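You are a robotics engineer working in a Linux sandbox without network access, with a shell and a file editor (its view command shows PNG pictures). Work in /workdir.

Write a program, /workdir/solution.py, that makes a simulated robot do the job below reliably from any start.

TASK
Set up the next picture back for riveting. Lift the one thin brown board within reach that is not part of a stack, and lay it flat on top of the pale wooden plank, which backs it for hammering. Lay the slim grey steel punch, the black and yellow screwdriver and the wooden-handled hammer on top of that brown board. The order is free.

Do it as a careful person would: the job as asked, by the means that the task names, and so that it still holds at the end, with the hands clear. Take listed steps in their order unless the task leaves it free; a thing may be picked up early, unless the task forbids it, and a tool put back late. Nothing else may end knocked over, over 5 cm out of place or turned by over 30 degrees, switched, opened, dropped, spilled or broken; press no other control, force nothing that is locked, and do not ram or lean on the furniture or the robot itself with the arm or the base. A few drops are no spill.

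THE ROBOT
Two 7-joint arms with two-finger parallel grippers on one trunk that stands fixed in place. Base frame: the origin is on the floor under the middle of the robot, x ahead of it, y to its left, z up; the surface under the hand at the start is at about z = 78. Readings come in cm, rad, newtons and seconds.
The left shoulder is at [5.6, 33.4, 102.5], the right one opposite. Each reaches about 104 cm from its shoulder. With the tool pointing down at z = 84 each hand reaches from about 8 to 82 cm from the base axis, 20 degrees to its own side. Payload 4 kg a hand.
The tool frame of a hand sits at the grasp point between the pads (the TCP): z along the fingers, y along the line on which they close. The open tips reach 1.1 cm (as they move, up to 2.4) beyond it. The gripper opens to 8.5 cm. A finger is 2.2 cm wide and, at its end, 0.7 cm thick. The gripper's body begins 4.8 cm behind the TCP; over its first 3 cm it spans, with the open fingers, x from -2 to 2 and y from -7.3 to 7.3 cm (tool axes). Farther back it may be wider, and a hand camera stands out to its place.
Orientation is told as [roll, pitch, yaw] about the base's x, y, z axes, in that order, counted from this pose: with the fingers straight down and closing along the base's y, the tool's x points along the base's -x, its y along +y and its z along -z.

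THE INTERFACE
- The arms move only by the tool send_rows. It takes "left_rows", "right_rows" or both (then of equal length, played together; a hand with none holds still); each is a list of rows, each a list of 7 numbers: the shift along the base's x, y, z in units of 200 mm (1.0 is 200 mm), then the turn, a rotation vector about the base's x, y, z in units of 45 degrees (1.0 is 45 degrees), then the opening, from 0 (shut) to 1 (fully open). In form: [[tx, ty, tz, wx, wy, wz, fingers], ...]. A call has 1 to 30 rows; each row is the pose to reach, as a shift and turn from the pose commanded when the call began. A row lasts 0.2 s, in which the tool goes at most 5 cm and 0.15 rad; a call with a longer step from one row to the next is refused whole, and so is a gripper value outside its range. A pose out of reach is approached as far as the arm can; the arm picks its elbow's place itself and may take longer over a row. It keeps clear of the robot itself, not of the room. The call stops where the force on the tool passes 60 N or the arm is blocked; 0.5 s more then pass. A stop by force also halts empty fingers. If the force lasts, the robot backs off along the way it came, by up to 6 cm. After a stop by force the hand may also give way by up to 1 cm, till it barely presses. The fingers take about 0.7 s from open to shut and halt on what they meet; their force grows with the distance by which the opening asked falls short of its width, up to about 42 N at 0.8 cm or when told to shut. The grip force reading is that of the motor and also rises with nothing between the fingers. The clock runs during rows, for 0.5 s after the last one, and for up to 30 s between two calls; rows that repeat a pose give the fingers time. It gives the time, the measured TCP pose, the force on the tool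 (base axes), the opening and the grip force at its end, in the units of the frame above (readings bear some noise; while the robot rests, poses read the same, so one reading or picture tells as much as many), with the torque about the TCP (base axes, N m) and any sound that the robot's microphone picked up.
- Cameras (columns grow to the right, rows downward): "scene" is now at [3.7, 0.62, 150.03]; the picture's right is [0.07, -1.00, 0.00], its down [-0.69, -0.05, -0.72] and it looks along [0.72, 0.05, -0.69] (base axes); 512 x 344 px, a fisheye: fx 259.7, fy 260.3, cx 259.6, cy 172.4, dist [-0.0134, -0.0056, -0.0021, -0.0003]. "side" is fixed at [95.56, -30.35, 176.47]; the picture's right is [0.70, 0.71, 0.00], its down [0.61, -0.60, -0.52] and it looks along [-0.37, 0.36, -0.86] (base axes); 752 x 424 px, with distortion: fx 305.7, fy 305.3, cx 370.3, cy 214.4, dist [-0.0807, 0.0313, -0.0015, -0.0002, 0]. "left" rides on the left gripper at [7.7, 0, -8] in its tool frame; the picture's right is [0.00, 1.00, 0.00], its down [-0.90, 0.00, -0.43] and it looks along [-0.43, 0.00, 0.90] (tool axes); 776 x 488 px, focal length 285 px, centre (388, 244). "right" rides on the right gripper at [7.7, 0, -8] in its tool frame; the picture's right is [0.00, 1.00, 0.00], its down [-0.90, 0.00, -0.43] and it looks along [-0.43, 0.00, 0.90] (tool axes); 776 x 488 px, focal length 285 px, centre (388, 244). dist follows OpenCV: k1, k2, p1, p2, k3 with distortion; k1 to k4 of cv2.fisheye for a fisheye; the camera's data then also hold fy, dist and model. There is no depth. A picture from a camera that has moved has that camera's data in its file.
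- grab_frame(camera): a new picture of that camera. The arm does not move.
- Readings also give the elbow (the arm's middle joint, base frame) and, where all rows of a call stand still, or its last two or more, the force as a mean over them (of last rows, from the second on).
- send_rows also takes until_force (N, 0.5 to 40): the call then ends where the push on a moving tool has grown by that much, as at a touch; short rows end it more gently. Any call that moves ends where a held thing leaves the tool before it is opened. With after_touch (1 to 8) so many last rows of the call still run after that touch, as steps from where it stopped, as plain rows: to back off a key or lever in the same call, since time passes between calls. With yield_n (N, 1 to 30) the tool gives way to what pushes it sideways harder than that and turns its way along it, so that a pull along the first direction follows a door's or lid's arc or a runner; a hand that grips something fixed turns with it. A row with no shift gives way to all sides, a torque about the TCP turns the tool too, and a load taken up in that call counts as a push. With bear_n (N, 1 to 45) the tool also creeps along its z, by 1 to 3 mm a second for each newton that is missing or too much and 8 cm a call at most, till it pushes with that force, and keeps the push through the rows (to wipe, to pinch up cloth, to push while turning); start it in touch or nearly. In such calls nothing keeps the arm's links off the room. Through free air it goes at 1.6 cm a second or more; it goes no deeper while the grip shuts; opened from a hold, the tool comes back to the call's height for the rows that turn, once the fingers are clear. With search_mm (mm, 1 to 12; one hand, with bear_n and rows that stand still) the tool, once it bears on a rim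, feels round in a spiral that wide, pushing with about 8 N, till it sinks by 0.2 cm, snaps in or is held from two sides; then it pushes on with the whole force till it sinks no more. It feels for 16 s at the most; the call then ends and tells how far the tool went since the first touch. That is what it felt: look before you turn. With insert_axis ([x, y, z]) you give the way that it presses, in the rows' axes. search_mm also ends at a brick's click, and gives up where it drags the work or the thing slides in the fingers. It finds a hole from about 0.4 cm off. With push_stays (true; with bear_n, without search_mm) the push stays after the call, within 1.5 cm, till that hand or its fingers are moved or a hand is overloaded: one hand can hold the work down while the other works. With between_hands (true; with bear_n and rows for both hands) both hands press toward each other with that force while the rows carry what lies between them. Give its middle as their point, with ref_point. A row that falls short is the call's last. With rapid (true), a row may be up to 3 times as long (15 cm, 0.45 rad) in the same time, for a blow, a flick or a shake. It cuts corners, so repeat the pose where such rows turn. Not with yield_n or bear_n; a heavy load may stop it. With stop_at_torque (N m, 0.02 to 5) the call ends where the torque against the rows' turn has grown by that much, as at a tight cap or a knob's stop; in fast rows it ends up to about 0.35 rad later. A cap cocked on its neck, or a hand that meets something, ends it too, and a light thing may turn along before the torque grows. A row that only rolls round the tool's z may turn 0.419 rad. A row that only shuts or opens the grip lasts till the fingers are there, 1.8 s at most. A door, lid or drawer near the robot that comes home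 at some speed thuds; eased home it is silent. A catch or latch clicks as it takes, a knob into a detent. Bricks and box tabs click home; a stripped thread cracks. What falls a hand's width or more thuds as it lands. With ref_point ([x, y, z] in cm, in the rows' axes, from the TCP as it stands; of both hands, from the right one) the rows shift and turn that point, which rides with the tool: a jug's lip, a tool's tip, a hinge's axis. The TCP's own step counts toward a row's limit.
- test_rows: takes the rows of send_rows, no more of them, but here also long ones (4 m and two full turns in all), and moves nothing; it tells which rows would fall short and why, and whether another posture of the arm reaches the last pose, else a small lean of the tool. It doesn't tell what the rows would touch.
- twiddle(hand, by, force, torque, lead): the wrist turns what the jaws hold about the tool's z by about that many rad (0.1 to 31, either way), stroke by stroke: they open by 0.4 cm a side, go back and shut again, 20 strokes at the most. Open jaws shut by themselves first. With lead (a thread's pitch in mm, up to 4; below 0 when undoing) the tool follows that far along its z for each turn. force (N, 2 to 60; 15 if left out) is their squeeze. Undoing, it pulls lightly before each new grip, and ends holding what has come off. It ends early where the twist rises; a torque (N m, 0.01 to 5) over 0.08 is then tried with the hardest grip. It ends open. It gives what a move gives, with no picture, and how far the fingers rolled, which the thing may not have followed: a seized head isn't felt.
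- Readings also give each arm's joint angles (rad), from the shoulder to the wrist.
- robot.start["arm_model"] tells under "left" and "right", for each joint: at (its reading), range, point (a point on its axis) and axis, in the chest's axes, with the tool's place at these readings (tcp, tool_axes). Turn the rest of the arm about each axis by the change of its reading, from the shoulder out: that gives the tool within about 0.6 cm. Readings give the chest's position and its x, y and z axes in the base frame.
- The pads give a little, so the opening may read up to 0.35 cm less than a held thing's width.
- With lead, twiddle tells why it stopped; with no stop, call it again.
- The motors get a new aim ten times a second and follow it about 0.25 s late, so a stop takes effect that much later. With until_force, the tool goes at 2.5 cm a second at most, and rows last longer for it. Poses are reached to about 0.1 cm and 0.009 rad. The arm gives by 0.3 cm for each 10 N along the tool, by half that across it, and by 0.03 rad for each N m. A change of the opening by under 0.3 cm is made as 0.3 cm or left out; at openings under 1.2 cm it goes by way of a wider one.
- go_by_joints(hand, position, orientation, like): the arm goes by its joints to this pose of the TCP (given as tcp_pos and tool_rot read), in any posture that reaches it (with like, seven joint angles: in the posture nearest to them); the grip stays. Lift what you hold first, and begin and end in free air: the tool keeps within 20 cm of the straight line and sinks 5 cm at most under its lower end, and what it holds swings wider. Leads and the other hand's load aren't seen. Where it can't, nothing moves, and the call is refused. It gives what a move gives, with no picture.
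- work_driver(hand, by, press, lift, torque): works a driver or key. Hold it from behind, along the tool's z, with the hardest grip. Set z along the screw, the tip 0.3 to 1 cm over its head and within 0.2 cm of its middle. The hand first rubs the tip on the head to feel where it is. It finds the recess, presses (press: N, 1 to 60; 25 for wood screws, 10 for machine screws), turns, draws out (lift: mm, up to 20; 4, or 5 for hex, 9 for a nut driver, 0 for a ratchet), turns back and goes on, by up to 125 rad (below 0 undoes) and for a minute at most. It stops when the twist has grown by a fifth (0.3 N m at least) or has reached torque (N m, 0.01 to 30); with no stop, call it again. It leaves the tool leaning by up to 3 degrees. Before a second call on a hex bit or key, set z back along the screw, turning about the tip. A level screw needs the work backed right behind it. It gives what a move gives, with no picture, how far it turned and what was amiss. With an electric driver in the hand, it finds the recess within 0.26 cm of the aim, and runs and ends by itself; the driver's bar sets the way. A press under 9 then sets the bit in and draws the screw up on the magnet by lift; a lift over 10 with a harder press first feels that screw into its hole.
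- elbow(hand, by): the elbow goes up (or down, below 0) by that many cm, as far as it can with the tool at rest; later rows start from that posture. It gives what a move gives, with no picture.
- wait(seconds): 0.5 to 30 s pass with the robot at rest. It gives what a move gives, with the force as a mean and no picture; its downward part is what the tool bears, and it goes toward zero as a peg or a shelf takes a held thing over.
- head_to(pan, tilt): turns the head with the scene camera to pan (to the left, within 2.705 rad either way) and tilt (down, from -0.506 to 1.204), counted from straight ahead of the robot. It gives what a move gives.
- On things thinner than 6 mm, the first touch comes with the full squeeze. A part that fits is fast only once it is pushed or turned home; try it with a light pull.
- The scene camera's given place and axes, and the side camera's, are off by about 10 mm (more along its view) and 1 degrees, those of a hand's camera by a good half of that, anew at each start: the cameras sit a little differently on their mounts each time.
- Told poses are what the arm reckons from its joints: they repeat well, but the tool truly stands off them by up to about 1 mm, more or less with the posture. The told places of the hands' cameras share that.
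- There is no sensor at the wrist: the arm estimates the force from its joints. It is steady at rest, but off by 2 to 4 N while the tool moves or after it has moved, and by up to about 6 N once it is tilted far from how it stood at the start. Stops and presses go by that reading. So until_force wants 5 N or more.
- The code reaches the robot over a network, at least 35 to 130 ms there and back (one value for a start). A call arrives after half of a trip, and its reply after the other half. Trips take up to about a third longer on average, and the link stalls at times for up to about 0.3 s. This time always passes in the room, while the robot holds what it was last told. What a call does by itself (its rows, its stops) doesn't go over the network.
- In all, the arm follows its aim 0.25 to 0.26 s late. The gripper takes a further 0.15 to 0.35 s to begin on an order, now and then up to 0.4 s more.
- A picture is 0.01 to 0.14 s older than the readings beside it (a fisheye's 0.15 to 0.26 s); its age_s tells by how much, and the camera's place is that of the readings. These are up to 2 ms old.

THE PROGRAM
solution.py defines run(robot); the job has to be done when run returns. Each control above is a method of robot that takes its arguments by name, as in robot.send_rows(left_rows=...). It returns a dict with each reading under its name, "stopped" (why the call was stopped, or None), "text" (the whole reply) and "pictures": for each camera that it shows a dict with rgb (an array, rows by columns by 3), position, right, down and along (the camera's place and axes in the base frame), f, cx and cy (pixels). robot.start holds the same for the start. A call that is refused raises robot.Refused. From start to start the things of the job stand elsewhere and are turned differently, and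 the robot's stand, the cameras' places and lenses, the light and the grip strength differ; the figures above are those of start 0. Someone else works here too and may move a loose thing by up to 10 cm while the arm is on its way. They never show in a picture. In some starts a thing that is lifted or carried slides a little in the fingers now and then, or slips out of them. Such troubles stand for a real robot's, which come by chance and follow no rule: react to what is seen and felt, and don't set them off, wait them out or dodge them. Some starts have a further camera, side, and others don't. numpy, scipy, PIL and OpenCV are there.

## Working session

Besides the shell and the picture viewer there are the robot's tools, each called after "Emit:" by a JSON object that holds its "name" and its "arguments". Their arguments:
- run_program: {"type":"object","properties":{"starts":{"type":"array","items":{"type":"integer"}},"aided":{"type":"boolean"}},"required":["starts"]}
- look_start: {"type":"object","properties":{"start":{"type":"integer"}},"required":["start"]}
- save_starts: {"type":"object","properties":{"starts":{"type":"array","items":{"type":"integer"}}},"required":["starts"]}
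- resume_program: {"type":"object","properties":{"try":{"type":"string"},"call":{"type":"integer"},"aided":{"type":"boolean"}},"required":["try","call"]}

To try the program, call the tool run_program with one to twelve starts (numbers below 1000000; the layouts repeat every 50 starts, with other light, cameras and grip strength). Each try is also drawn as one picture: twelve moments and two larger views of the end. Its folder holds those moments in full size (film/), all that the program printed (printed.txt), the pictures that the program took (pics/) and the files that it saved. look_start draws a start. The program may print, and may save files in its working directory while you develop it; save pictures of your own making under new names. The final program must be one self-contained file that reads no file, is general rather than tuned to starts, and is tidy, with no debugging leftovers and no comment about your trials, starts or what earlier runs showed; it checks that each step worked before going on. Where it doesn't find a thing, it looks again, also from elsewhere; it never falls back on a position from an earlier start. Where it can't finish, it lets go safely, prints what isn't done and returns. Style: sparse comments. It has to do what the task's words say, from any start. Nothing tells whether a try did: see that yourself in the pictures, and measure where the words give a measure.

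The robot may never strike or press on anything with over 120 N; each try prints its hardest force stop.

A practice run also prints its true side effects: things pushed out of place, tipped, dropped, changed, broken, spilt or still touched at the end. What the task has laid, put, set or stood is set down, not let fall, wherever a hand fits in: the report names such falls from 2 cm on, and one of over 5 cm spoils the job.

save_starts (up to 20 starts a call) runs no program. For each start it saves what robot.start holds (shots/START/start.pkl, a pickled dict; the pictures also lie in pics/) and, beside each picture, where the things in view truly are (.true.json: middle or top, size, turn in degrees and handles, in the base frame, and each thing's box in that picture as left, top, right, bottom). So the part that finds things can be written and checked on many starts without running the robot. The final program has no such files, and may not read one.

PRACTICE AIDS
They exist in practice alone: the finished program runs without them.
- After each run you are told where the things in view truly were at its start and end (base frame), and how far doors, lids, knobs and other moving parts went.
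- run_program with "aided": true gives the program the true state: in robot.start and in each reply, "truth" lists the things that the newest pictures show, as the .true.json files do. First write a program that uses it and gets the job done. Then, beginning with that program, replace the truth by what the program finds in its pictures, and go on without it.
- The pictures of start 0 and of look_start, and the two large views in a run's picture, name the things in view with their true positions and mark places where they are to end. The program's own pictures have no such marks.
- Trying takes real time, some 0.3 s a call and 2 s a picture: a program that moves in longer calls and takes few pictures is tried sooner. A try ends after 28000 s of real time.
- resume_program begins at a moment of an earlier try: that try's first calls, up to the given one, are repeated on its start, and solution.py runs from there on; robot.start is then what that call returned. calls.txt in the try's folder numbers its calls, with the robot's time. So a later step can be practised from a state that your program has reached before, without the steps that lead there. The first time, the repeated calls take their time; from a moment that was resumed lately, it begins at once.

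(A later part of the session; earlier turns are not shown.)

Emit:
{"name": "run_program", "arguments": {"starts": [50,51,52,53,55,62,63,64,68,69,70,71]}}

```text
start 50: the program ran to its end; ended at 352 s after 225 calls; force stops 0; side effects: none; picture: runs/020_start50/film.png
truly, at the start (base frame, cm): work board middle [72.0, 23.0, 87.4], turned -90.0 degrees; scrap plank middle [45.1, 11.8, 78.6], turned -9.0 degrees; nail punch middle [36.6, -4.6, 78.5], turned -24.0 degrees; screwdriver middle [96.5, -6.9, 78.9], turned 71.0 degrees; hammer middle [57.2, -15.7, 79.2], turned 109.0 degrees; hand cleaner tub middle [72.0, 23.0, 82.5], turned -90.0 degrees
truly, at the end (base frame, cm): work board middle [45.0, 11.8, 79.3], turned -52.0 degrees; scrap plank middle [45.1, 11.8, 78.6], turned -9.0 degrees; nail punch middle [46.4, 12.8, 80.0], turned 127.0 degrees; screwdriver middle [45.2, 21.8, 80.3], turned 127.0 degrees; hammer middle [41.3, 8.7, 80.7], turned -53.0 degrees; picture hanger middle [71.3, 0.7, 78.1], turned -150.0 degrees; lid middle [72.0, 23.0, 86.8], turned -90.0 degrees; picture hanger ring middle [72.1, -0.7, 78.1], turned to -2.9 degrees (shut 0.0, open 100.0); hand cleaner tub middle [72.0, 23.0, 82.5], turned -90.0 degrees; paint brush middle [39.0, 80.0, 78.8], turned -82.0 degrees
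truly, parts that move: picture hanger ring turns from 0 (shut) to 100 (open) degrees: -2.9 at the start, -2.9 to -2.9 on the way, -2.9 at the end; picture hanger ring turns from 0 (shut) to 100 (open) degrees: 26.7 at the start, 26.7 to 26.7 on the way, 26.7 at the end; picture hanger ring turns from 0 (shut) to 100 (open) degrees: 29.5 at the start, 29.5 to 29.5 on the way, 29.5 at the end; picture hanger ring turns from 0 (shut) to 100 (open) degrees: 5.9 at the start, 5.9 to 5.9 on the way, 5.9 at the end; picture hanger ring turns from 0 (shut) to 100 (open) degrees: -2.9 at the start, -2.9 to -2.9 on the way, -2.9 at the end; picture hanger ring turns from 0 (shut) to 100 (open) degrees: 26.6 at the start, 26.6 to 26.6 on the way, 26.6 at the end; picture hanger ring turns from 0 (shut) to 100 (open) degrees: 10.4 at the start, 10.4 to 10.4 on the way, 10.4 at the end
Trying again: the hammer is no longer between the fingers.
The board and the three tools are in place.

start 51: the program ran to its end; ended at 281 s after 181 calls; force stops 0; side effects: none; picture: runs/020_start51/film.png
truly, at the start (base frame, cm): work board middle [72.0, 18.0, 87.4], turned -90.0 degrees; scrap plank middle [40.8, 15.4, 78.6], turned 63.0 degrees; nail punch middle [50.3, -44.7, 78.5], turned 12.0 degrees; screwdriver middle [100.9, -11.2, 78.9], turned 27.0 degrees; hammer middle [74.3, -17.6, 79.2], turned 36.0 degrees; hand cleaner tub middle [72.0, 18.0, 82.5], turned -90.0 degrees; ink pad middle [64.0, 54.0, 78.8], turned -90.0 degrees
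truly, at the end (base frame, cm): work board middle [40.5, 15.5, 79.3], turned -77.0 degrees; scrap plank middle [40.8, 15.4, 78.6], turned 63.0 degrees; nail punch middle [42.2, 16.0, 80.0], turned 104.0 degrees; screwdriver middle [46.4, 18.6, 80.3], turned 103.0 degrees; hammer middle [35.6, 14.3, 80.7], turned 103.0 degrees; paint brush middle [39.0, 75.0, 78.8], turned -82.0 degrees; hand cleaner tub middle [72.0, 18.0, 82.5], turned -90.0 degrees; glue bottle middle [39.0, 91.0, 86.7], turned -80.0 degrees
truly, parts that move: picture hanger ring turns from 0 (shut) to 100 (open) degrees: -2.9 at the start, -2.9 to 26.7 on the way, -2.9 at the end; picture hanger ring turns from 0 (shut) to 100 (open) degrees: -2.9 at the start, -2.9 to -2.9 on the way, -2.9 at the end; picture hanger ring turns from 0 (shut) to 100 (open) degrees: 26.7 at the start, 26.7 to 26.7 on the way, 26.7 at the end; picture hanger ring turns from 0 (shut) to 100 (open) degrees: 29.5 at the start, 29.5 to 29.5 on the way, 29.5 at the end; picture hanger ring turns from 0 (shut) to 100 (open) degrees: 5.9 at the start, 5.9 to 5.9 on the way, 5.9 at the end
The board and the three tools are in place.

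start 52: the program ran to its end; ended at 299 s after 181 calls; force stops 0; side effects: none; picture: runs/020_start52/film.png
truly, at the start (base frame, cm): work board middle [77.0, 23.0, 87.4], turned -90.0 degrees; scrap plank middle [48.7, 28.6, 78.6], turned -108.0 degrees; nail punch middle [60.1, -37.0, 78.5], turned 137.0 degrees; screwdriver middle [97.1, -11.7, 78.9], turned 96.0 degrees; hammer middle [74.4, -13.5, 79.2], turned -129.0 degrees; paint brush middle [44.0, 80.0, 78.8], turned -82.0 degrees; glue bottle middle [44.0, 96.0, 86.7], turned -80.0 degrees; rubber stamp middle [65.0, 85.0, 81.9], turned -90.0 degrees; ink pad middle [69.0, 59.0, 78.8], turned -90.0 degrees; picture hanger middle [76.3, 0.7, 78.1], turned -150.0 degrees
truly, at the end (base frame, cm): work board middle [48.7, 28.7, 79.3], turned -106.0 degrees; scrap plank middle [48.7, 28.6, 78.6], turned -108.0 degrees; nail punch middle [49.2, 24.2, 80.0], turned -106.0 degrees; screwdriver middle [54.6, 27.7, 80.3], turned 75.0 degrees; hammer middle [44.2, 30.1, 80.7], turned -106.0 degrees; lid middle [77.0, 23.0, 86.8], turned -90.0 degrees; hand cleaner tub middle [77.0, 23.0, 82.5], turned -90.0 degrees; paint brush middle [44.0, 80.0, 78.8], turned -82.0 degrees; picture hanger middle [76.3, 0.7, 78.1], turned -150.0 degrees
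truly, parts that move: picture hanger ring turns from 0 (shut) to 100 (open) degrees: -2.9 at the start, -2.9 to -2.9 on the way, -2.9 at the end; picture hanger ring turns from 0 (shut) to 100 (open) degrees: -2.9 at the start, -2.9 to -2.9 on the way, -2.9 at the end; picture hanger ring turns from 0 (shut) to 100 (open) degrees: 26.7 at the start, 26.7 to 26.7 on the way, 26.7 at the end; picture hanger ring turns from 0 (shut) to 100 (open) degrees: 5.9 at the start, 5.9 to 5.9 on the way, 5.9 at the end; picture hanger ring turns from 0 (shut) to 100 (open) degrees: 29.5 at the start, 29.5 to 29.5 on the way, 29.5 at the end; picture hanger ring turns from 0 (shut) to 100 (open) degrees: -6.9 at the start, -6.9 to -6.9 on the way, -6.9 at the end; picture hanger ring turns from 0 (shut) to 100 (open) degrees: 18.8 at the start, 18.8 to 18.8 on the way, 18.8 at the end; picture hanger ring turns from 0 (shut) to 100 (open) degrees: 26.6 at the start, 26.6 to 26.6 on the way, 26.6 at the end
The board and the three tools are in place.

start 53: the program ran to its end; ended at 273 s after 179 calls; force stops 0; side effects: none; picture: runs/020_start53/film.png
truly, at the start (base frame, cm): work board middle [77.0, 23.0, 87.4], turned -90.0 degrees; scrap plank middle [51.7, 32.3, 78.6], turned 87.0 degrees; nail punch middle [42.5, -9.3, 78.5], turned 131.0 degrees; screwdriver middle [91.0, 0.3, 78.9], turned 67.0 degrees; hammer middle [66.9, -8.8, 79.2], turned 76.0 degrees; hand cleaner tub middle [77.0, 23.0, 82.5], turned -90.0 degrees; ink pad middle [69.0, 59.0, 78.8], turned -90.0 degrees
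truly, at the end (base frame, cm): work board middle [51.3, 28.5, 79.3], turned -95.0 degrees; scrap plank middle [51.7, 32.3, 78.6], turned 87.0 degrees; nail punch middle [53.4, 30.3, 80.0], turned 85.0 degrees; screwdriver middle [57.6, 31.9, 80.4], turned 86.0 degrees; hammer middle [46.9, 32.8, 80.7], turned 85.0 degrees; lid middle [77.0, 23.0, 86.8], turned -90.0 degrees; hand cleaner tub middle [77.0, 23.0, 82.5], turned -90.0 degrees; picture hanger middle [76.3, 0.7, 78.1], turned -150.0 degrees; paint brush middle [44.0, 80.0, 78.8], turned -82.0 degrees; picture hanger ring middle [77.1, -0.7, 78.1], turned to -2.9 degrees (shut 0.0, open 100.0)
truly, parts that move: picture hanger ring turns from 0 (shut) to 100 (open) degrees: -2.9 at the start, -2.9 to -2.9 on the way, -2.9 at the end; picture hanger ring turns from 0 (shut) to 100 (open) degrees: -2.9 at the start, -2.9 to -2.9 on the way, -2.9 at the end; picture hanger ring turns from 0 (shut) to 100 (open) degrees: 26.7 at the start, 26.7 to 26.7 on the way, 26.7 at the end; picture hanger ring turns from 0 (shut) to 100 (open) degrees: 5.9 at the start, 5.9 to 5.9 on the way, 5.9 at the end; picture hanger ring turns from 0 (shut) to 100 (open) degrees: 29.5 at the start, 29.5 to 29.5 on the way, 29.5 at the end; picture hanger ring turns from 0 (shut) to 100 (open) degrees: 26.6 at the start, 26.6 to 26.6 on the way, 26.6 at the end
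The board and the three tools are in place.

start 55: the program ran to its end; ended at 317 s after 200 calls; force stops 0; side effects: none; picture: runs/020_start55/film.png
truly, at the start (base frame, cm): work board middle [67.0, 18.0, 87.4], turned -90.0 degrees; scrap plank middle [38.7, 16.6, 78.6], turned 73.0 degrees; nail punch middle [33.4, -43.9, 78.5], turned 63.0 degrees; screwdriver middle [88.0, -12.1, 78.9], turned 153.0 degrees; hammer middle [55.2, -37.8, 79.2], turned -157.0 degrees; paint brush middle [34.0, 75.0, 78.8], turned -82.0 degrees; rubber stamp middle [55.0, 80.0, 81.9], turned -90.0 degrees; ink pad middle [59.0, 54.0, 78.8], turned -90.0 degrees; glue bottle middle [34.0, 91.0, 86.7], turned -80.0 degrees; picture hanger middle [66.3, -4.3, 78.1], turned -150.0 degrees; mortar lump middle [74.7, 52.4, 78.3], turned -90.0 degrees
truly, at the end (base frame, cm): work board middle [38.8, 16.6, 79.3], turned -83.0 degrees; scrap plank middle [38.7, 16.6, 78.6], turned 73.0 degrees; nail punch middle [40.6, 17.0, 80.0], turned 97.0 degrees; screwdriver middle [44.4, 17.7, 80.4], turned -86.0 degrees; hammer middle [33.9, 15.8, 80.7], turned 98.0 degrees; paint brush middle [34.0, 75.0, 78.8], turned -82.0 degrees; hand cleaner tub middle [67.0, 18.0, 82.5], turned -90.0 degrees; glue bottle middle [34.0, 91.0, 86.7], turned -80.0 degrees; picture hanger middle [66.3, -4.3, 78.1], turned -150.0 degrees
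truly, parts that move: picture hanger ring turns from 0 (shut) to 100 (open) degrees: -2.9 at the start, -2.9 to 26.7 on the way, 26.7 at the end; picture hanger ring turns from 0 (shut) to 100 (open) degrees: -2.9 at the start, -2.9 to -2.9 on the way, -2.9 at the end; picture hanger ring turns from 0 (shut) to 100 (open) degrees: 26.7 at the start, 26.7 to 26.7 on the way, 26.7 at the end; picture hanger ring turns from 0 (shut) to 100 (open) degrees: 29.5 at the start, 29.5 to 29.6 on the way, 29.6 at the end; picture hanger ring turns from 0 (shut) to 100 (open) degrees: 5.9 at the start, 5.9 to 5.9 on the way, 5.9 at the end; picture hanger ring turns from 0 (shut) to 100 (open) degrees: -6.9 at the start, -6.9 to -6.9 on the way, -6.9 at the end; picture hanger ring turns from 0 (shut) to 100 (open) degrees: 26.6 at the start, 26.6 to 26.6 on the way, 26.6 at the end; picture hanger ring turns from 0 (shut) to 100 (open) degrees: 26.6 at the start, 26.6 to 26.6 on the way, 26.6 at the end
Trying again: the screwdriver is no longer between the fingers.
The board and the three tools are in place.

start 62: the program ran to its end; ended at 333 s after 220 calls; force stops 0; side effects: none; picture: runs/020_start62/film.png
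truly, at the start (base frame, cm): work board middle [72.0, 23.0, 87.4], turned -90.0 degrees; scrap plank middle [39.1, 19.3, 78.6], turned -89.0 degrees; nail punch middle [65.7, -9.9, 78.5], turned 16.0 degrees; screwdriver middle [91.1, -18.7, 78.9], turned 65.0 degrees; hammer middle [71.6, -19.5, 79.2], turned -173.0 degrees; paint brush middle [39.0, 80.0, 78.8], turned -82.0 degrees
truly, at the end (base frame, cm): work board middle [39.1, 19.5, 79.3], turned -90.0 degrees; scrap plank middle [39.1, 19.3, 78.6], turned -89.0 degrees; nail punch middle [40.9, 19.5, 80.0], turned 90.0 degrees; screwdriver middle [45.3, 19.4, 80.3], turned 90.0 degrees; hammer middle [34.5, 18.5, 80.7], turned -90.0 degrees; paint brush middle [39.0, 80.0, 78.8], turned -82.0 degrees; hand cleaner tub middle [72.0, 23.0, 82.5], turned -90.0 degrees
truly, parts that move: picture hanger ring turns from 0 (shut) to 100 (open) degrees: -2.9 at the start, -6.6 to -2.9 on the way, -2.9 at the end; picture hanger ring turns from 0 (shut) to 100 (open) degrees: 26.7 at the start, 26.7 to 26.7 on the way, 26.7 at the end; picture hanger ring turns from 0 (shut) to 100 (open) degrees: -6.9 at the start, -6.9 to -6.6 on the way, -6.6 at the end; picture hanger ring turns from 0 (shut) to 100 (open) degrees: 29.5 at the start, 29.4 to 29.6 on the way, 29.4 at the end; picture hanger ring turns from 0 (shut) to 100 (open) degrees: 5.9 at the start, 5.9 to 5.9 on the way, 5.9 at the end; picture hanger ring turns from 0 (shut) to 100 (open) degrees: -2.9 at the start, -2.9 to -2.9 on the way, -2.9 at the end; picture hanger ring turns from 0 (shut) to 100 (open) degrees: 26.6 at the start, 26.6 to 26.6 on the way, 26.6 at the end; picture hanger ring turns from 0 (shut) to 100 (open) degrees: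 18.8 at the start, 18.8 to 18.8 on the way, 18.8 at the end
Trying again: the screwdriver is no longer between the fingers.
Trying again: the hammer did not come along.
The board and the three tools are in place.

start 63: the program ran to its end; ended at 346 s after 210 calls; force stops 0; side effects: none; picture: runs/020_start63/film.png
truly, at the start (base frame, cm): work board middle [72.0, 23.0, 87.4], turned -90.0 degrees; scrap plank middle [41.7, 29.7, 78.6], turned -69.0 degrees; nail punch middle [61.1, -10.7, 78.5], turned -25.0 degrees; screwdriver middle [57.1, -24.0, 78.9], turned 132.0 degrees; hammer middle [90.3, 0.8, 79.2], turned -15.0 degrees; hand cleaner tub middle [72.0, 23.0, 82.5], turned -90.0 degrees; ink pad middle [64.0, 59.0, 78.8], turned -90.0 degrees; tile shard middle [79.1, 50.3, 77.5], turned -90.0 degrees
truly, at the end (base frame, cm): work board middle [41.7, 29.8, 79.3], turned -70.0 degrees; scrap plank middle [41.7, 29.7, 78.6], turned -69.0 degrees; nail punch middle [43.5, 30.5, 80.0], turned 109.0 degrees; screwdriver middle [47.4, 31.9, 80.4], turned 111.0 degrees; hammer middle [37.2, 28.0, 80.7], turned 110.0 degrees; lid middle [72.0, 23.0, 86.8], turned -90.0 degrees; hand cleaner tub middle [72.0, 23.0, 82.5], turned -90.0 degrees; paint brush middle [39.0, 80.0, 78.8], turned -82.0 degrees
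truly, parts that move: picture hanger ring turns from 0 (shut) to 100 (open) degrees: -2.9 at the start, -2.9 to 26.7 on the way, -2.9 at the end; picture hanger ring turns from 0 (shut) to 100 (open) degrees: 26.7 at the start, 26.7 to 26.7 on the way, 26.7 at the end; picture hanger ring turns from 0 (shut) to 100 (open) degrees: 29.5 at the start, 29.5 to 29.5 on the way, 29.5 at the end; picture hanger ring turns from 0 (shut) to 100 (open) degrees: 5.9 at the start, 5.9 to 5.9 on the way, 5.9 at the end; picture hanger ring turns from 0 (shut) to 100 (open) degrees: -2.9 at the start, -2.9 to -2.9 on the way, -2.9 at the end; picture hanger ring turns from 0 (shut) to 100 (open) degrees: 26.6 at the start, 26.6 to 26.6 on the way, 26.6 at the end; picture hanger ring turns from 0 (shut) to 100 (open) degrees: 10.4 at the start, 10.4 to 10.4 on the way, 10.4 at the end
Trying again: the hammer did not come along.
The board and the three tools are in place.

start 64: the program ran to its end; ended at 367 s after 225 calls; force stops 0; side effects: none; picture: runs/020_start64/film.png
truly, at the start (base frame, cm): work board middle [72.0, 18.0, 87.4], turned -90.0 degrees; scrap plank middle [43.8, 21.4, 78.6], turned 17.0 degrees; nail punch middle [42.5, -7.5, 78.5], turned 162.0 degrees; screwdriver middle [95.4, -19.1, 78.9], turned 2.0 degrees; hammer middle [75.7, 4.8, 79.2], turned -173.0 degrees; picture hanger middle [71.3, -4.3, 78.1], turned -150.0 degrees
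truly, at the end (base frame, cm): work board middle [43.7, 21.5, 79.3], turned -76.0 degrees; scrap plank middle [43.8, 21.4, 78.6], turned 17.0 degrees; nail punch middle [45.6, 21.7, 80.0], turned 104.0 degrees; screwdriver middle [49.5, 23.0, 80.4], turned 104.0 degrees; hammer middle [39.3, 20.1, 80.7], turned -76.0 degrees; lid middle [72.0, 18.0, 86.8], turned -90.0 degrees; hand cleaner tub middle [72.0, 18.0, 82.5], turned -90.0 degrees; paint brush middle [39.0, 75.0, 78.8], turned -82.0 degrees; glue bottle middle [39.0, 91.0, 86.7], turned -80.0 degrees
truly, parts that move: picture hanger ring turns from 0 (shut) to 100 (open) degrees: -2.9 at the start, -2.9 to -2.9 on the way, -2.9 at the end; picture hanger ring turns from 0 (shut) to 100 (open) degrees: 26.7 at the start, 26.7 to 26.7 on the way, 26.7 at the end; picture hanger ring turns from 0 (shut) to 100 (open) degrees: 29.5 at the start, 29.5 to 29.5 on the way, 29.5 at the end; picture hanger ring turns from 0 (shut) to 100 (open) degrees: 5.9 at the start, 5.9 to 5.9 on the way, 5.9 at the end; picture hanger ring turns from 0 (shut) to 100 (open) degrees: -6.9 at the start, -6.9 to -6.9 on the way, -6.9 at the end; picture hanger ring turns from 0 (shut) to 100 (open) degrees: -2.9 at the start, -2.9 to -2.9 on the way, -2.9 at the end; picture hanger ring turns from 0 (shut) to 100 (open) degrees: 26.6 at the start, 26.6 to 26.6 on the way, 26.6 at the end; picture hanger ring turns from 0 (shut) to 100 (open) degrees: 18.8 at the start, 18.8 to 18.8 on the way, 18.8 at the end
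Trying again: the screwdriver left the fingers.
The board and the three tools are in place.

start 68: the program ran to its end; ended at 312 s after 200 calls; force stops 0; side effects: none; picture: runs/020_start68/film.png
truly, at the start (base frame, cm): work board middle [72.0, 23.0, 87.4], turned -90.0 degrees; scrap plank middle [45.4, 25.7, 78.6], turned 83.0 degrees; nail punch middle [69.0, -24.4, 78.5], turned -79.0 degrees; screwdriver middle [94.2, -3.7, 78.9], turned 61.0 degrees; hammer middle [74.5, 10.3, 79.2], turned -4.0 degrees; hand cleaner tub middle [72.0, 23.0, 82.5], turned -90.0 degrees; mortar crumb middle [80.0, 33.5, 77.5], turned -90.0 degrees; picture hanger middle [71.3, 0.7, 78.1], turned -150.0 degrees; ink pad middle [64.0, 59.0, 78.8], turned -90.0 degrees
truly, at the end (base frame, cm): work board middle [45.4, 25.9, 79.3], turned -98.0 degrees; scrap plank middle [45.4, 25.7, 78.6], turned 83.0 degrees; nail punch middle [47.2, 25.8, 80.0], turned 82.0 degrees; screwdriver middle [51.3, 25.1, 80.4], turned 82.0 degrees; hammer middle [40.4, 26.3, 80.7], turned 82.0 degrees; lid middle [72.0, 23.0, 86.8], turned -90.0 degrees; hand cleaner tub middle [72.0, 23.0, 82.5], turned -90.0 degrees; paint brush middle [39.0, 80.0, 78.8], turned -82.0 degrees; picture hanger middle [71.3, 0.7, 78.1], turned -150.0 degrees
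truly, parts that move: picture hanger ring turns from 0 (shut) to 100 (open) degrees: -2.9 at the start, -2.9 to 26.7 on the way, 26.7 at the end; picture hanger ring turns from 0 (shut) to 100 (open) degrees: 26.7 at the start, 26.7 to 26.7 on the way, 26.7 at the end; picture hanger ring turns from 0 (shut) to 100 (open) degrees: 29.5 at the start, 29.5 to 29.5 on the way, 29.5 at the end; picture hanger ring turns from 0 (shut) to 100 (open) degrees: 5.9 at the start, 5.9 to 5.9 on the way, 5.9 at the end; picture hanger ring turns from 0 (shut) to 100 (open) degrees: -2.9 at the start, -2.9 to -2.9 on the way, -2.9 at the end; picture hanger ring turns from 0 (shut) to 100 (open) degrees: 26.6 at the start, 26.6 to 26.6 on the way, 26.6 at the end; picture hanger ring turns from 0 (shut) to 100 (open) degrees: 10.4 at the start, 10.4 to 10.4 on the way, 10.4 at the end; picture hanger ring turns from 0 (shut) to 100 (open) degrees: -6.9 at the start, -6.9 to -6.9 on the way, -6.9 at the end
The board and the three tools are in place.

start 69: the program ran to its end; ended at 287 s after 181 calls; force stops 0; side effects: none; picture: runs/020_start69/film.png
truly, at the start (base frame, cm): work board middle [72.0, 23.0, 87.4], turned -90.0 degrees; scrap plank middle [41.1, 33.9, 78.6], turned 162.0 degrees; nail punch middle [36.4, -10.2, 78.5], turned 35.0 degrees; screwdriver middle [97.0, -21.4, 78.9], turned 40.0 degrees; hammer middle [85.8, 3.3, 79.2], turned 83.0 degrees; hand cleaner tub middle [72.0, 23.0, 82.5], turned -90.0 degrees; ink pad middle [64.0, 59.0, 78.8], turned -90.0 degrees; tile shard middle [79.1, 50.3, 77.5], turned -90.0 degrees; mortar crumb middle [83.7, 30.9, 77.6], turned -90.0 degrees; mortar lump middle [79.7,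 57.4, 78.3], turned -90.0 degrees; picture hanger middle [71.3, 0.7, 78.1], turned -150.0 degrees; mortar lump middle [84.5, 50.9, 77.8], turned -90.0 degrees
truly, at the end (base frame, cm): work board middle [40.8, 34.1, 79.3], turned -58.0 degrees; scrap plank middle [41.1, 33.9, 78.6], turned 162.0 degrees; nail punch middle [42.8, 34.7, 80.0], turned -73.0 degrees; screwdriver middle [46.2, 36.9, 80.3], turned 108.0 degrees; hammer middle [35.8, 33.0, 80.7], turned 122.0 degrees; lid middle [72.0, 23.0, 86.8], turned -90.0 degrees; hand cleaner tub middle [72.0, 23.0, 82.5], turned -90.0 degrees; paint brush middle [39.0, 80.0, 78.8], turned -82.0 degrees
truly, parts that move: picture hanger ring turns from 0 (shut) to 100 (open) degrees: -2.9 at the start, -2.9 to -2.9 on the way, -2.9 at the end; picture hanger ring turns from 0 (shut) to 100 (open) degrees: 26.7 at the start, 26.6 to 26.7 on the way, 26.6 at the end; picture hanger ring turns from 0 (shut) to 100 (open) degrees: -6.9 at the start, -6.9 to -6.6 on the way, -6.6 at the end; picture hanger ring turns from 0 (shut) to 100 (open) degrees: 29.5 at the start, 29.5 to 29.6 on the way, 29.6 at the end; picture hanger ring turns from 0 (shut) to 100 (open) degrees: 5.9 at the start, 5.9 to 5.9 on the way, 5.9 at the end; picture hanger ring turns from 0 (shut) to 100 (open) degrees: -2.9 at the start, -2.9 to -2.9 on the way, -2.9 at the end; picture hanger ring turns from 0 (shut) to 100 (open) degrees: 26.6 at the start, 26.6 to 26.6 on the way, 26.6 at the end; picture hanger ring turns from 0 (shut) to 100 (open) degrees: 18.8 at the start, 18.8 to 18.8 on the way, 18.8 at the end
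The board and the three tools are in place.

start 70: the program ran to its end; ended at 319 s after 186 calls; force stops 0; side effects: none; picture: runs/020_start70/film.png
truly, at the start (base frame, cm): work board middle [77.0, 18.0, 87.4], turned -90.0 degrees; scrap plank middle [50.5, -3.4, 78.6], turned -23.0 degrees; nail punch middle [38.4, -27.8, 78.5], turned 17.0 degrees; screwdriver middle [64.9, -37.4, 78.9], turned -128.0 degrees; hammer middle [95.1, -6.0, 79.2], turned 168.0 degrees; hand cleaner tub middle [77.0, 18.0, 82.5], turned -90.0 degrees; picture hanger middle [76.3, -4.3, 78.1], turned -150.0 degrees
truly, at the end (base frame, cm): work board middle [50.5, -3.2, 79.3], turned -70.0 degrees; scrap plank middle [50.5, -3.4, 78.6], turned -23.0 degrees; nail punch middle [52.1, -2.6, 80.0], turned 110.0 degrees; screwdriver middle [56.4, -1.1, 80.3], turned 109.0 degrees; hammer middle [46.1, -4.9, 80.7], turned -71.0 degrees; picture hanger middle [76.3, -4.3, 78.1], turned -150.0 degrees; paint brush middle [44.0, 75.0, 78.8], turned -82.0 degrees; lid middle [77.0, 18.0, 86.8], turned -90.0 degrees
truly, parts that move: picture hanger ring turns from 0 (shut) to 100 (open) degrees: -2.9 at the start, -2.9 to -2.9 on the way, -2.9 at the end; picture hanger ring turns from 0 (shut) to 100 (open) degrees: -2.9 at the start, -2.9 to -2.9 on the way, -2.9 at the end; picture hanger ring turns from 0 (shut) to 100 (open) degrees: 26.7 at the start, 26.7 to 26.7 on the way, 26.7 at the end; picture hanger ring turns from 0 (shut) to 100 (open) degrees: 5.9 at the start, 5.9 to 5.9 on the way, 5.9 at the end; picture hanger ring turns from 0 (shut) to 100 (open) degrees: 29.5 at the start, 29.5 to 29.5 on the way, 29.5 at the end
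The board and the three tools are in place.

start 71: the program ran to its end; ended at 310 s after 185 calls; force stops 0; side effects: none; picture: runs/020_start71/film.png
truly, at the start (base frame, cm): work board middle [72.0, 23.0, 87.4], turned -90.0 degrees; scrap plank middle [46.3, 21.6, 78.6], turned -16.0 degrees; nail punch middle [58.3, -41.3, 78.5], turned -114.0 degrees; screwdriver middle [97.5, -1.2, 78.9], turned 84.0 degrees; hammer middle [54.5, -8.4, 79.2], turned -163.0 degrees; hand cleaner tub middle [72.0, 23.0, 82.5], turned -90.0 degrees; ink pad middle [64.0, 59.0, 78.8], turned -90.0 degrees
truly, at the end (base frame, cm): work board middle [46.8, 23.3, 79.3], turned -101.0 degrees; scrap plank middle [46.3, 21.6, 78.6], turned -16.0 degrees; nail punch middle [48.3, 21.3, 80.0], turned 79.0 degrees; screwdriver middle [52.6, 20.7, 80.3], turned 79.0 degrees; hammer middle [41.9, 22.3, 80.7], turned -101.0 degrees; lid middle [72.0, 23.0, 86.8], turned -90.0 degrees; hand cleaner tub middle [72.0, 23.0, 82.5], turned -90.0 degrees; paint brush middle [39.0, 80.0, 78.8], turned -82.0 degrees
truly, parts that move: picture hanger ring turns from 0 (shut) to 100 (open) degrees: -2.9 at the start, -2.9 to -2.9 on the way, -2.9 at the end; picture hanger ring turns from 0 (shut) to 100 (open) degrees: 26.7 at the start, 26.7 to 26.7 on the way, 26.7 at the end; picture hanger ring turns from 0 (shut) to 100 (open) degrees: 29.5 at the start, 29.5 to 29.5 on the way, 29.5 at the end; picture hanger ring turns from 0 (shut) to 100 (open) degrees: 5.9 at the start, 5.9 to 5.9 on the way, 5.9 at the end; picture hanger ring turns from 0 (shut) to 100 (open) degrees: -6.9 at the start, -6.9 to -6.9 on the way, -6.9 at the end; picture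 hanger ring turns from 0 (shut) to 100 (open) degrees: -2.9 at the start, -2.9 to -2.9 on the way, -2.9 at the end; picture hanger ring turns from 0 (shut) to 100 (open) degrees: 26.6 at the start, 26.6 to 26.6 on the way, 26.6 at the end
The board and the three tools are in place.
```

```bash
cd /workdir/dev; ./sm.sh 020 | cut -c1-300; for r in 020_start64 018_start26 018_start31; do echo == $r; grep -B8 -A3 "left the fingers" /workdir/runs/$r/log.txt | cut -c1-175; done
```

```text
50: h.76/.43 s.79/.56 p.78/.35 cost1.72/inf h.82/.44 low.53 s.84/.5 low.68 h.81/.39 low.24 <r between the fingers.> z84.93 h.65/.41 h.79/.32 low.53 p.82/.43 low.67 h.66/.43 s.75/.51 p.75/.12
51: h.78/.51 s.76/.62 p.77/.5 cost2.32/2.8 s.85/.6 low.67 DOWN0.18 h.83/.4 low.57 p.82/.21 low.65 h.65/.44 s.76/.51 p.76/.5
52: h.82/.46 s.8/.51 p.78/.55 cost1.11/2.66 s.8/.51 low.66 h.85/.47 low.48 p.8/.3 low.71 h.75/.4 s.86/.6 p.83/.45
53: h.81/.44 s.77/.59 p.79/.45 cost1.63/1.63 off4 s.83/.52 low.75 h.84/.39 low.6 DOWN0.18 p.81/.09 low.73 h.75/.34 s.84/.6 p.81/.24
55: h.82/.44 s.78/.52 p.69/.32 cost2.08/2.46 s.82/.48 low.17 <r between the fingers.> z85.01 s.72/.53 s.64/.49 low.53 h.84 low.68 p.79/.3 low.67 h.6/.4 s.72/.49 p.72/.42
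62: h.85/.44 s.79/.52 p.78/.44 cost0.57/0.57 s.84/.59 low.22 <r between the fingers.> z85.13 s.8/.53 s.82/.54 low.68 h.84/.4 low.55 <er did not come along.> z82.72 h.84/.43 h.85/.42 low.56 DOWN0.44 p.82/.44 low.69 h.67/.43 s.77/.49 p.74/.26
63: h.75/.43 s.81/.51 p.75/.48 cost0.16/0.16 s.83/.48 low.73 h.82/.47 low.58 <er did not come along.> z87.18 h.82/.41 h.81/.44 low.56 p.76/.27 low.65 h.62/.43 s.76/.57 p.76/.39
64: h.44/.42 s.82/.62 p.82/.47 h.42/.34 cost1.16/1.35 h.74/.5 s.83/.64 low.75 <iver left the fingers.> z82.4 s.78/.52 s.75/.51 low.6 h.81/.42 low.46 DOWN0.23 p.82/.26 low.72 h.66/.42 s.68/.42 p.76/.16
68: h.43/.43 s.76/.56 p.82/.44 h.38/.35 cost0.55/0.55 h.82/.56 s.85/.47 low.68 h.82/.54 low.48 p.84/.37 low.71 h.74/.46 s.86/.6 p.83/.49
69: h.71/.42 s.77/.51 p.76/.49 cost2.36/2.36 s.83/.49 low.65 h.79/.39 low.38 DOWN0.28 p.79/.28 low.57 h.73/.37 s.8/.53 p.83/.27
70: h.81/.47 s.77/.58 p.67/.46 cost1.92/2.53 s.84/.59 low.63 h.83/.49 low.5 p.75/.41 low.65 h.67/.43 s.77/.48 p.75/.31
71: h.8/.47 s.81/.56 p.8/.5 cost2.16/2.63 off2 s.83/.6 low.66 h.81/.46 low.46 p.83/.37 low.74 DOWN0.19 h.64/.39 s.76/.57 p.75/.39
== 020_start64
  46 rise 0.26
  46 holds screwdriver 1.68 [0.1 1.1 1.2] [-0.07  0.13 -0.08]
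  46 holds screwdriver 1.68 [0.1 0.3 0.1] [-0.02  0.06 -0.06]
  46 holds screwdriver 1.68 [ 0.1 -0.2  0.9] [0.13 0.16 0.02]
  46 travel True 3.3 3.0 [51.19 17.08 87.13] [0. 0. 0.] [-0.35  0.14 -0.78 -0.02  0.85 -0.14 -0.53] None
  46 touch [51.21 17.06 82.3 ] [ 0.7 -0.5  1.1] None
  46 down -0.1 None
  46 holds screwdriver 0.0 [ 0.7 -0.5  1.1] [0.   0.24 0.  ]
>>>> Trying again: the screwdriver left the fingers.
  46 at [51.19 17.08 82.4 ] 0.0 None
  46 travel True 12.4 5.0 [ 49.52   9.76 100.24] [0. 0. 0.] [ 0.08  0.    0.16  0.   -0.1   0.02  0.06] None
  50 sightings screwdriver [(0.78, [47.6, 20.1, 79.5], 110), (0.52, [50.4, 8.3, 79.5], 276), (0.49, [51.8, 8.5, 79.5], 288)]
== 018_start26
  34 rise 0.13
  34 holds screwdriver 1.72 [ 0.7 -1.3  1.6] [0.17 0.02 0.31]
  34 holds screwdriver 1.72 [ 2.9 -0.8  0.7] [-0.02  0.27  0.23]
  34 holds screwdriver 1.72 [ 0.2  0.8 -1.1] [-0.05  0.01  0.16]
  34 travel True 5.0 3.0 [54.14  5.52 86.73] [0. 0. 0.] [-0.55  0.39 -1.2  -0.02  1.43 -0.46 -0.95] None
  34 touch [54.2   5.51 82.57] [-2.3 -1.5  2.4] stopped in row 5 (right hand): the force on the tool changed by as much as was asked; the commanded pose now lies on the row's 
  34 down 0.72 stopped in row 5 (right hand): the force on the tool changed by as much as was asked; the commanded pose now lies on the row's line, as far along as the tool go
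  34 holds screwdriver 0.0 [-2.3 -1.5  2.4] [-0.12 -0.29  0.03]
>>>> Trying again: the screwdriver left the fingers.
  34 at [54.2   5.51 82.57] 0.0 stopped in row 5 (right hand): the force on the tool changed by as much as was asked; the commanded pose now lies on the row's line, as far alo
  35 travel True 12.4 5.0 [ 52.54  -1.81 100.24] [0. 0. 0.] [ 0.1  -0.    0.19  0.02 -0.11  0.02  0.08] None
  37 sightings screwdriver [(0.74, [54.6, 12.4, 79.5], 104), (0.56, [58.9, 1.4, 79.5], 297), (0.53, [74.4, -13.6, 78.0], 60)]
== 018_start31
  32 rise 0.13
  32 holds screwdriver 1.72 [0.3 0.  1.1] [ 0.2  -0.13  0.03]
  32 holds screwdriver 1.72 [0.2 0.8 1.1] [ 0.24 -0.07 -0.09]
  32 holds screwdriver 1.72 [1.3 0.2 1.7] [ 0.29  0.16 -0.17]
  32 travel True 5.0 3.0 [54.98 29.97 86.87] [0. 0. 0.] [-0.22  0.18 -1.21 -0.03  1.31 -0.12 -0.39] None
  32 touch [54.95 30.   81.99] [-1.3 -1.3  1.9] None
  32 down -0.01 None
  32 holds screwdriver 0.0 [-1.3 -1.3  1.9] [-0.21 -0.13 -0.08]
>>>> Trying again: the screwdriver left the fingers.
  32 at [54.98 29.97 82.  ] 0.0 None
  32 travel True 10.5 5.0 [ 48.63  25.96 100.24] [0. 0. 0.] [-0.08  0.01 -0.29  0.    0.25  0.   -0.08] None
  35 sightings screwdriver [(0.87, [53.0, 25.9, 79.5], 294), (0.55, [48.6, 37.8, 79.5], 105), (0.54, [47.1, 37.2, 79.5], 120)]
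```

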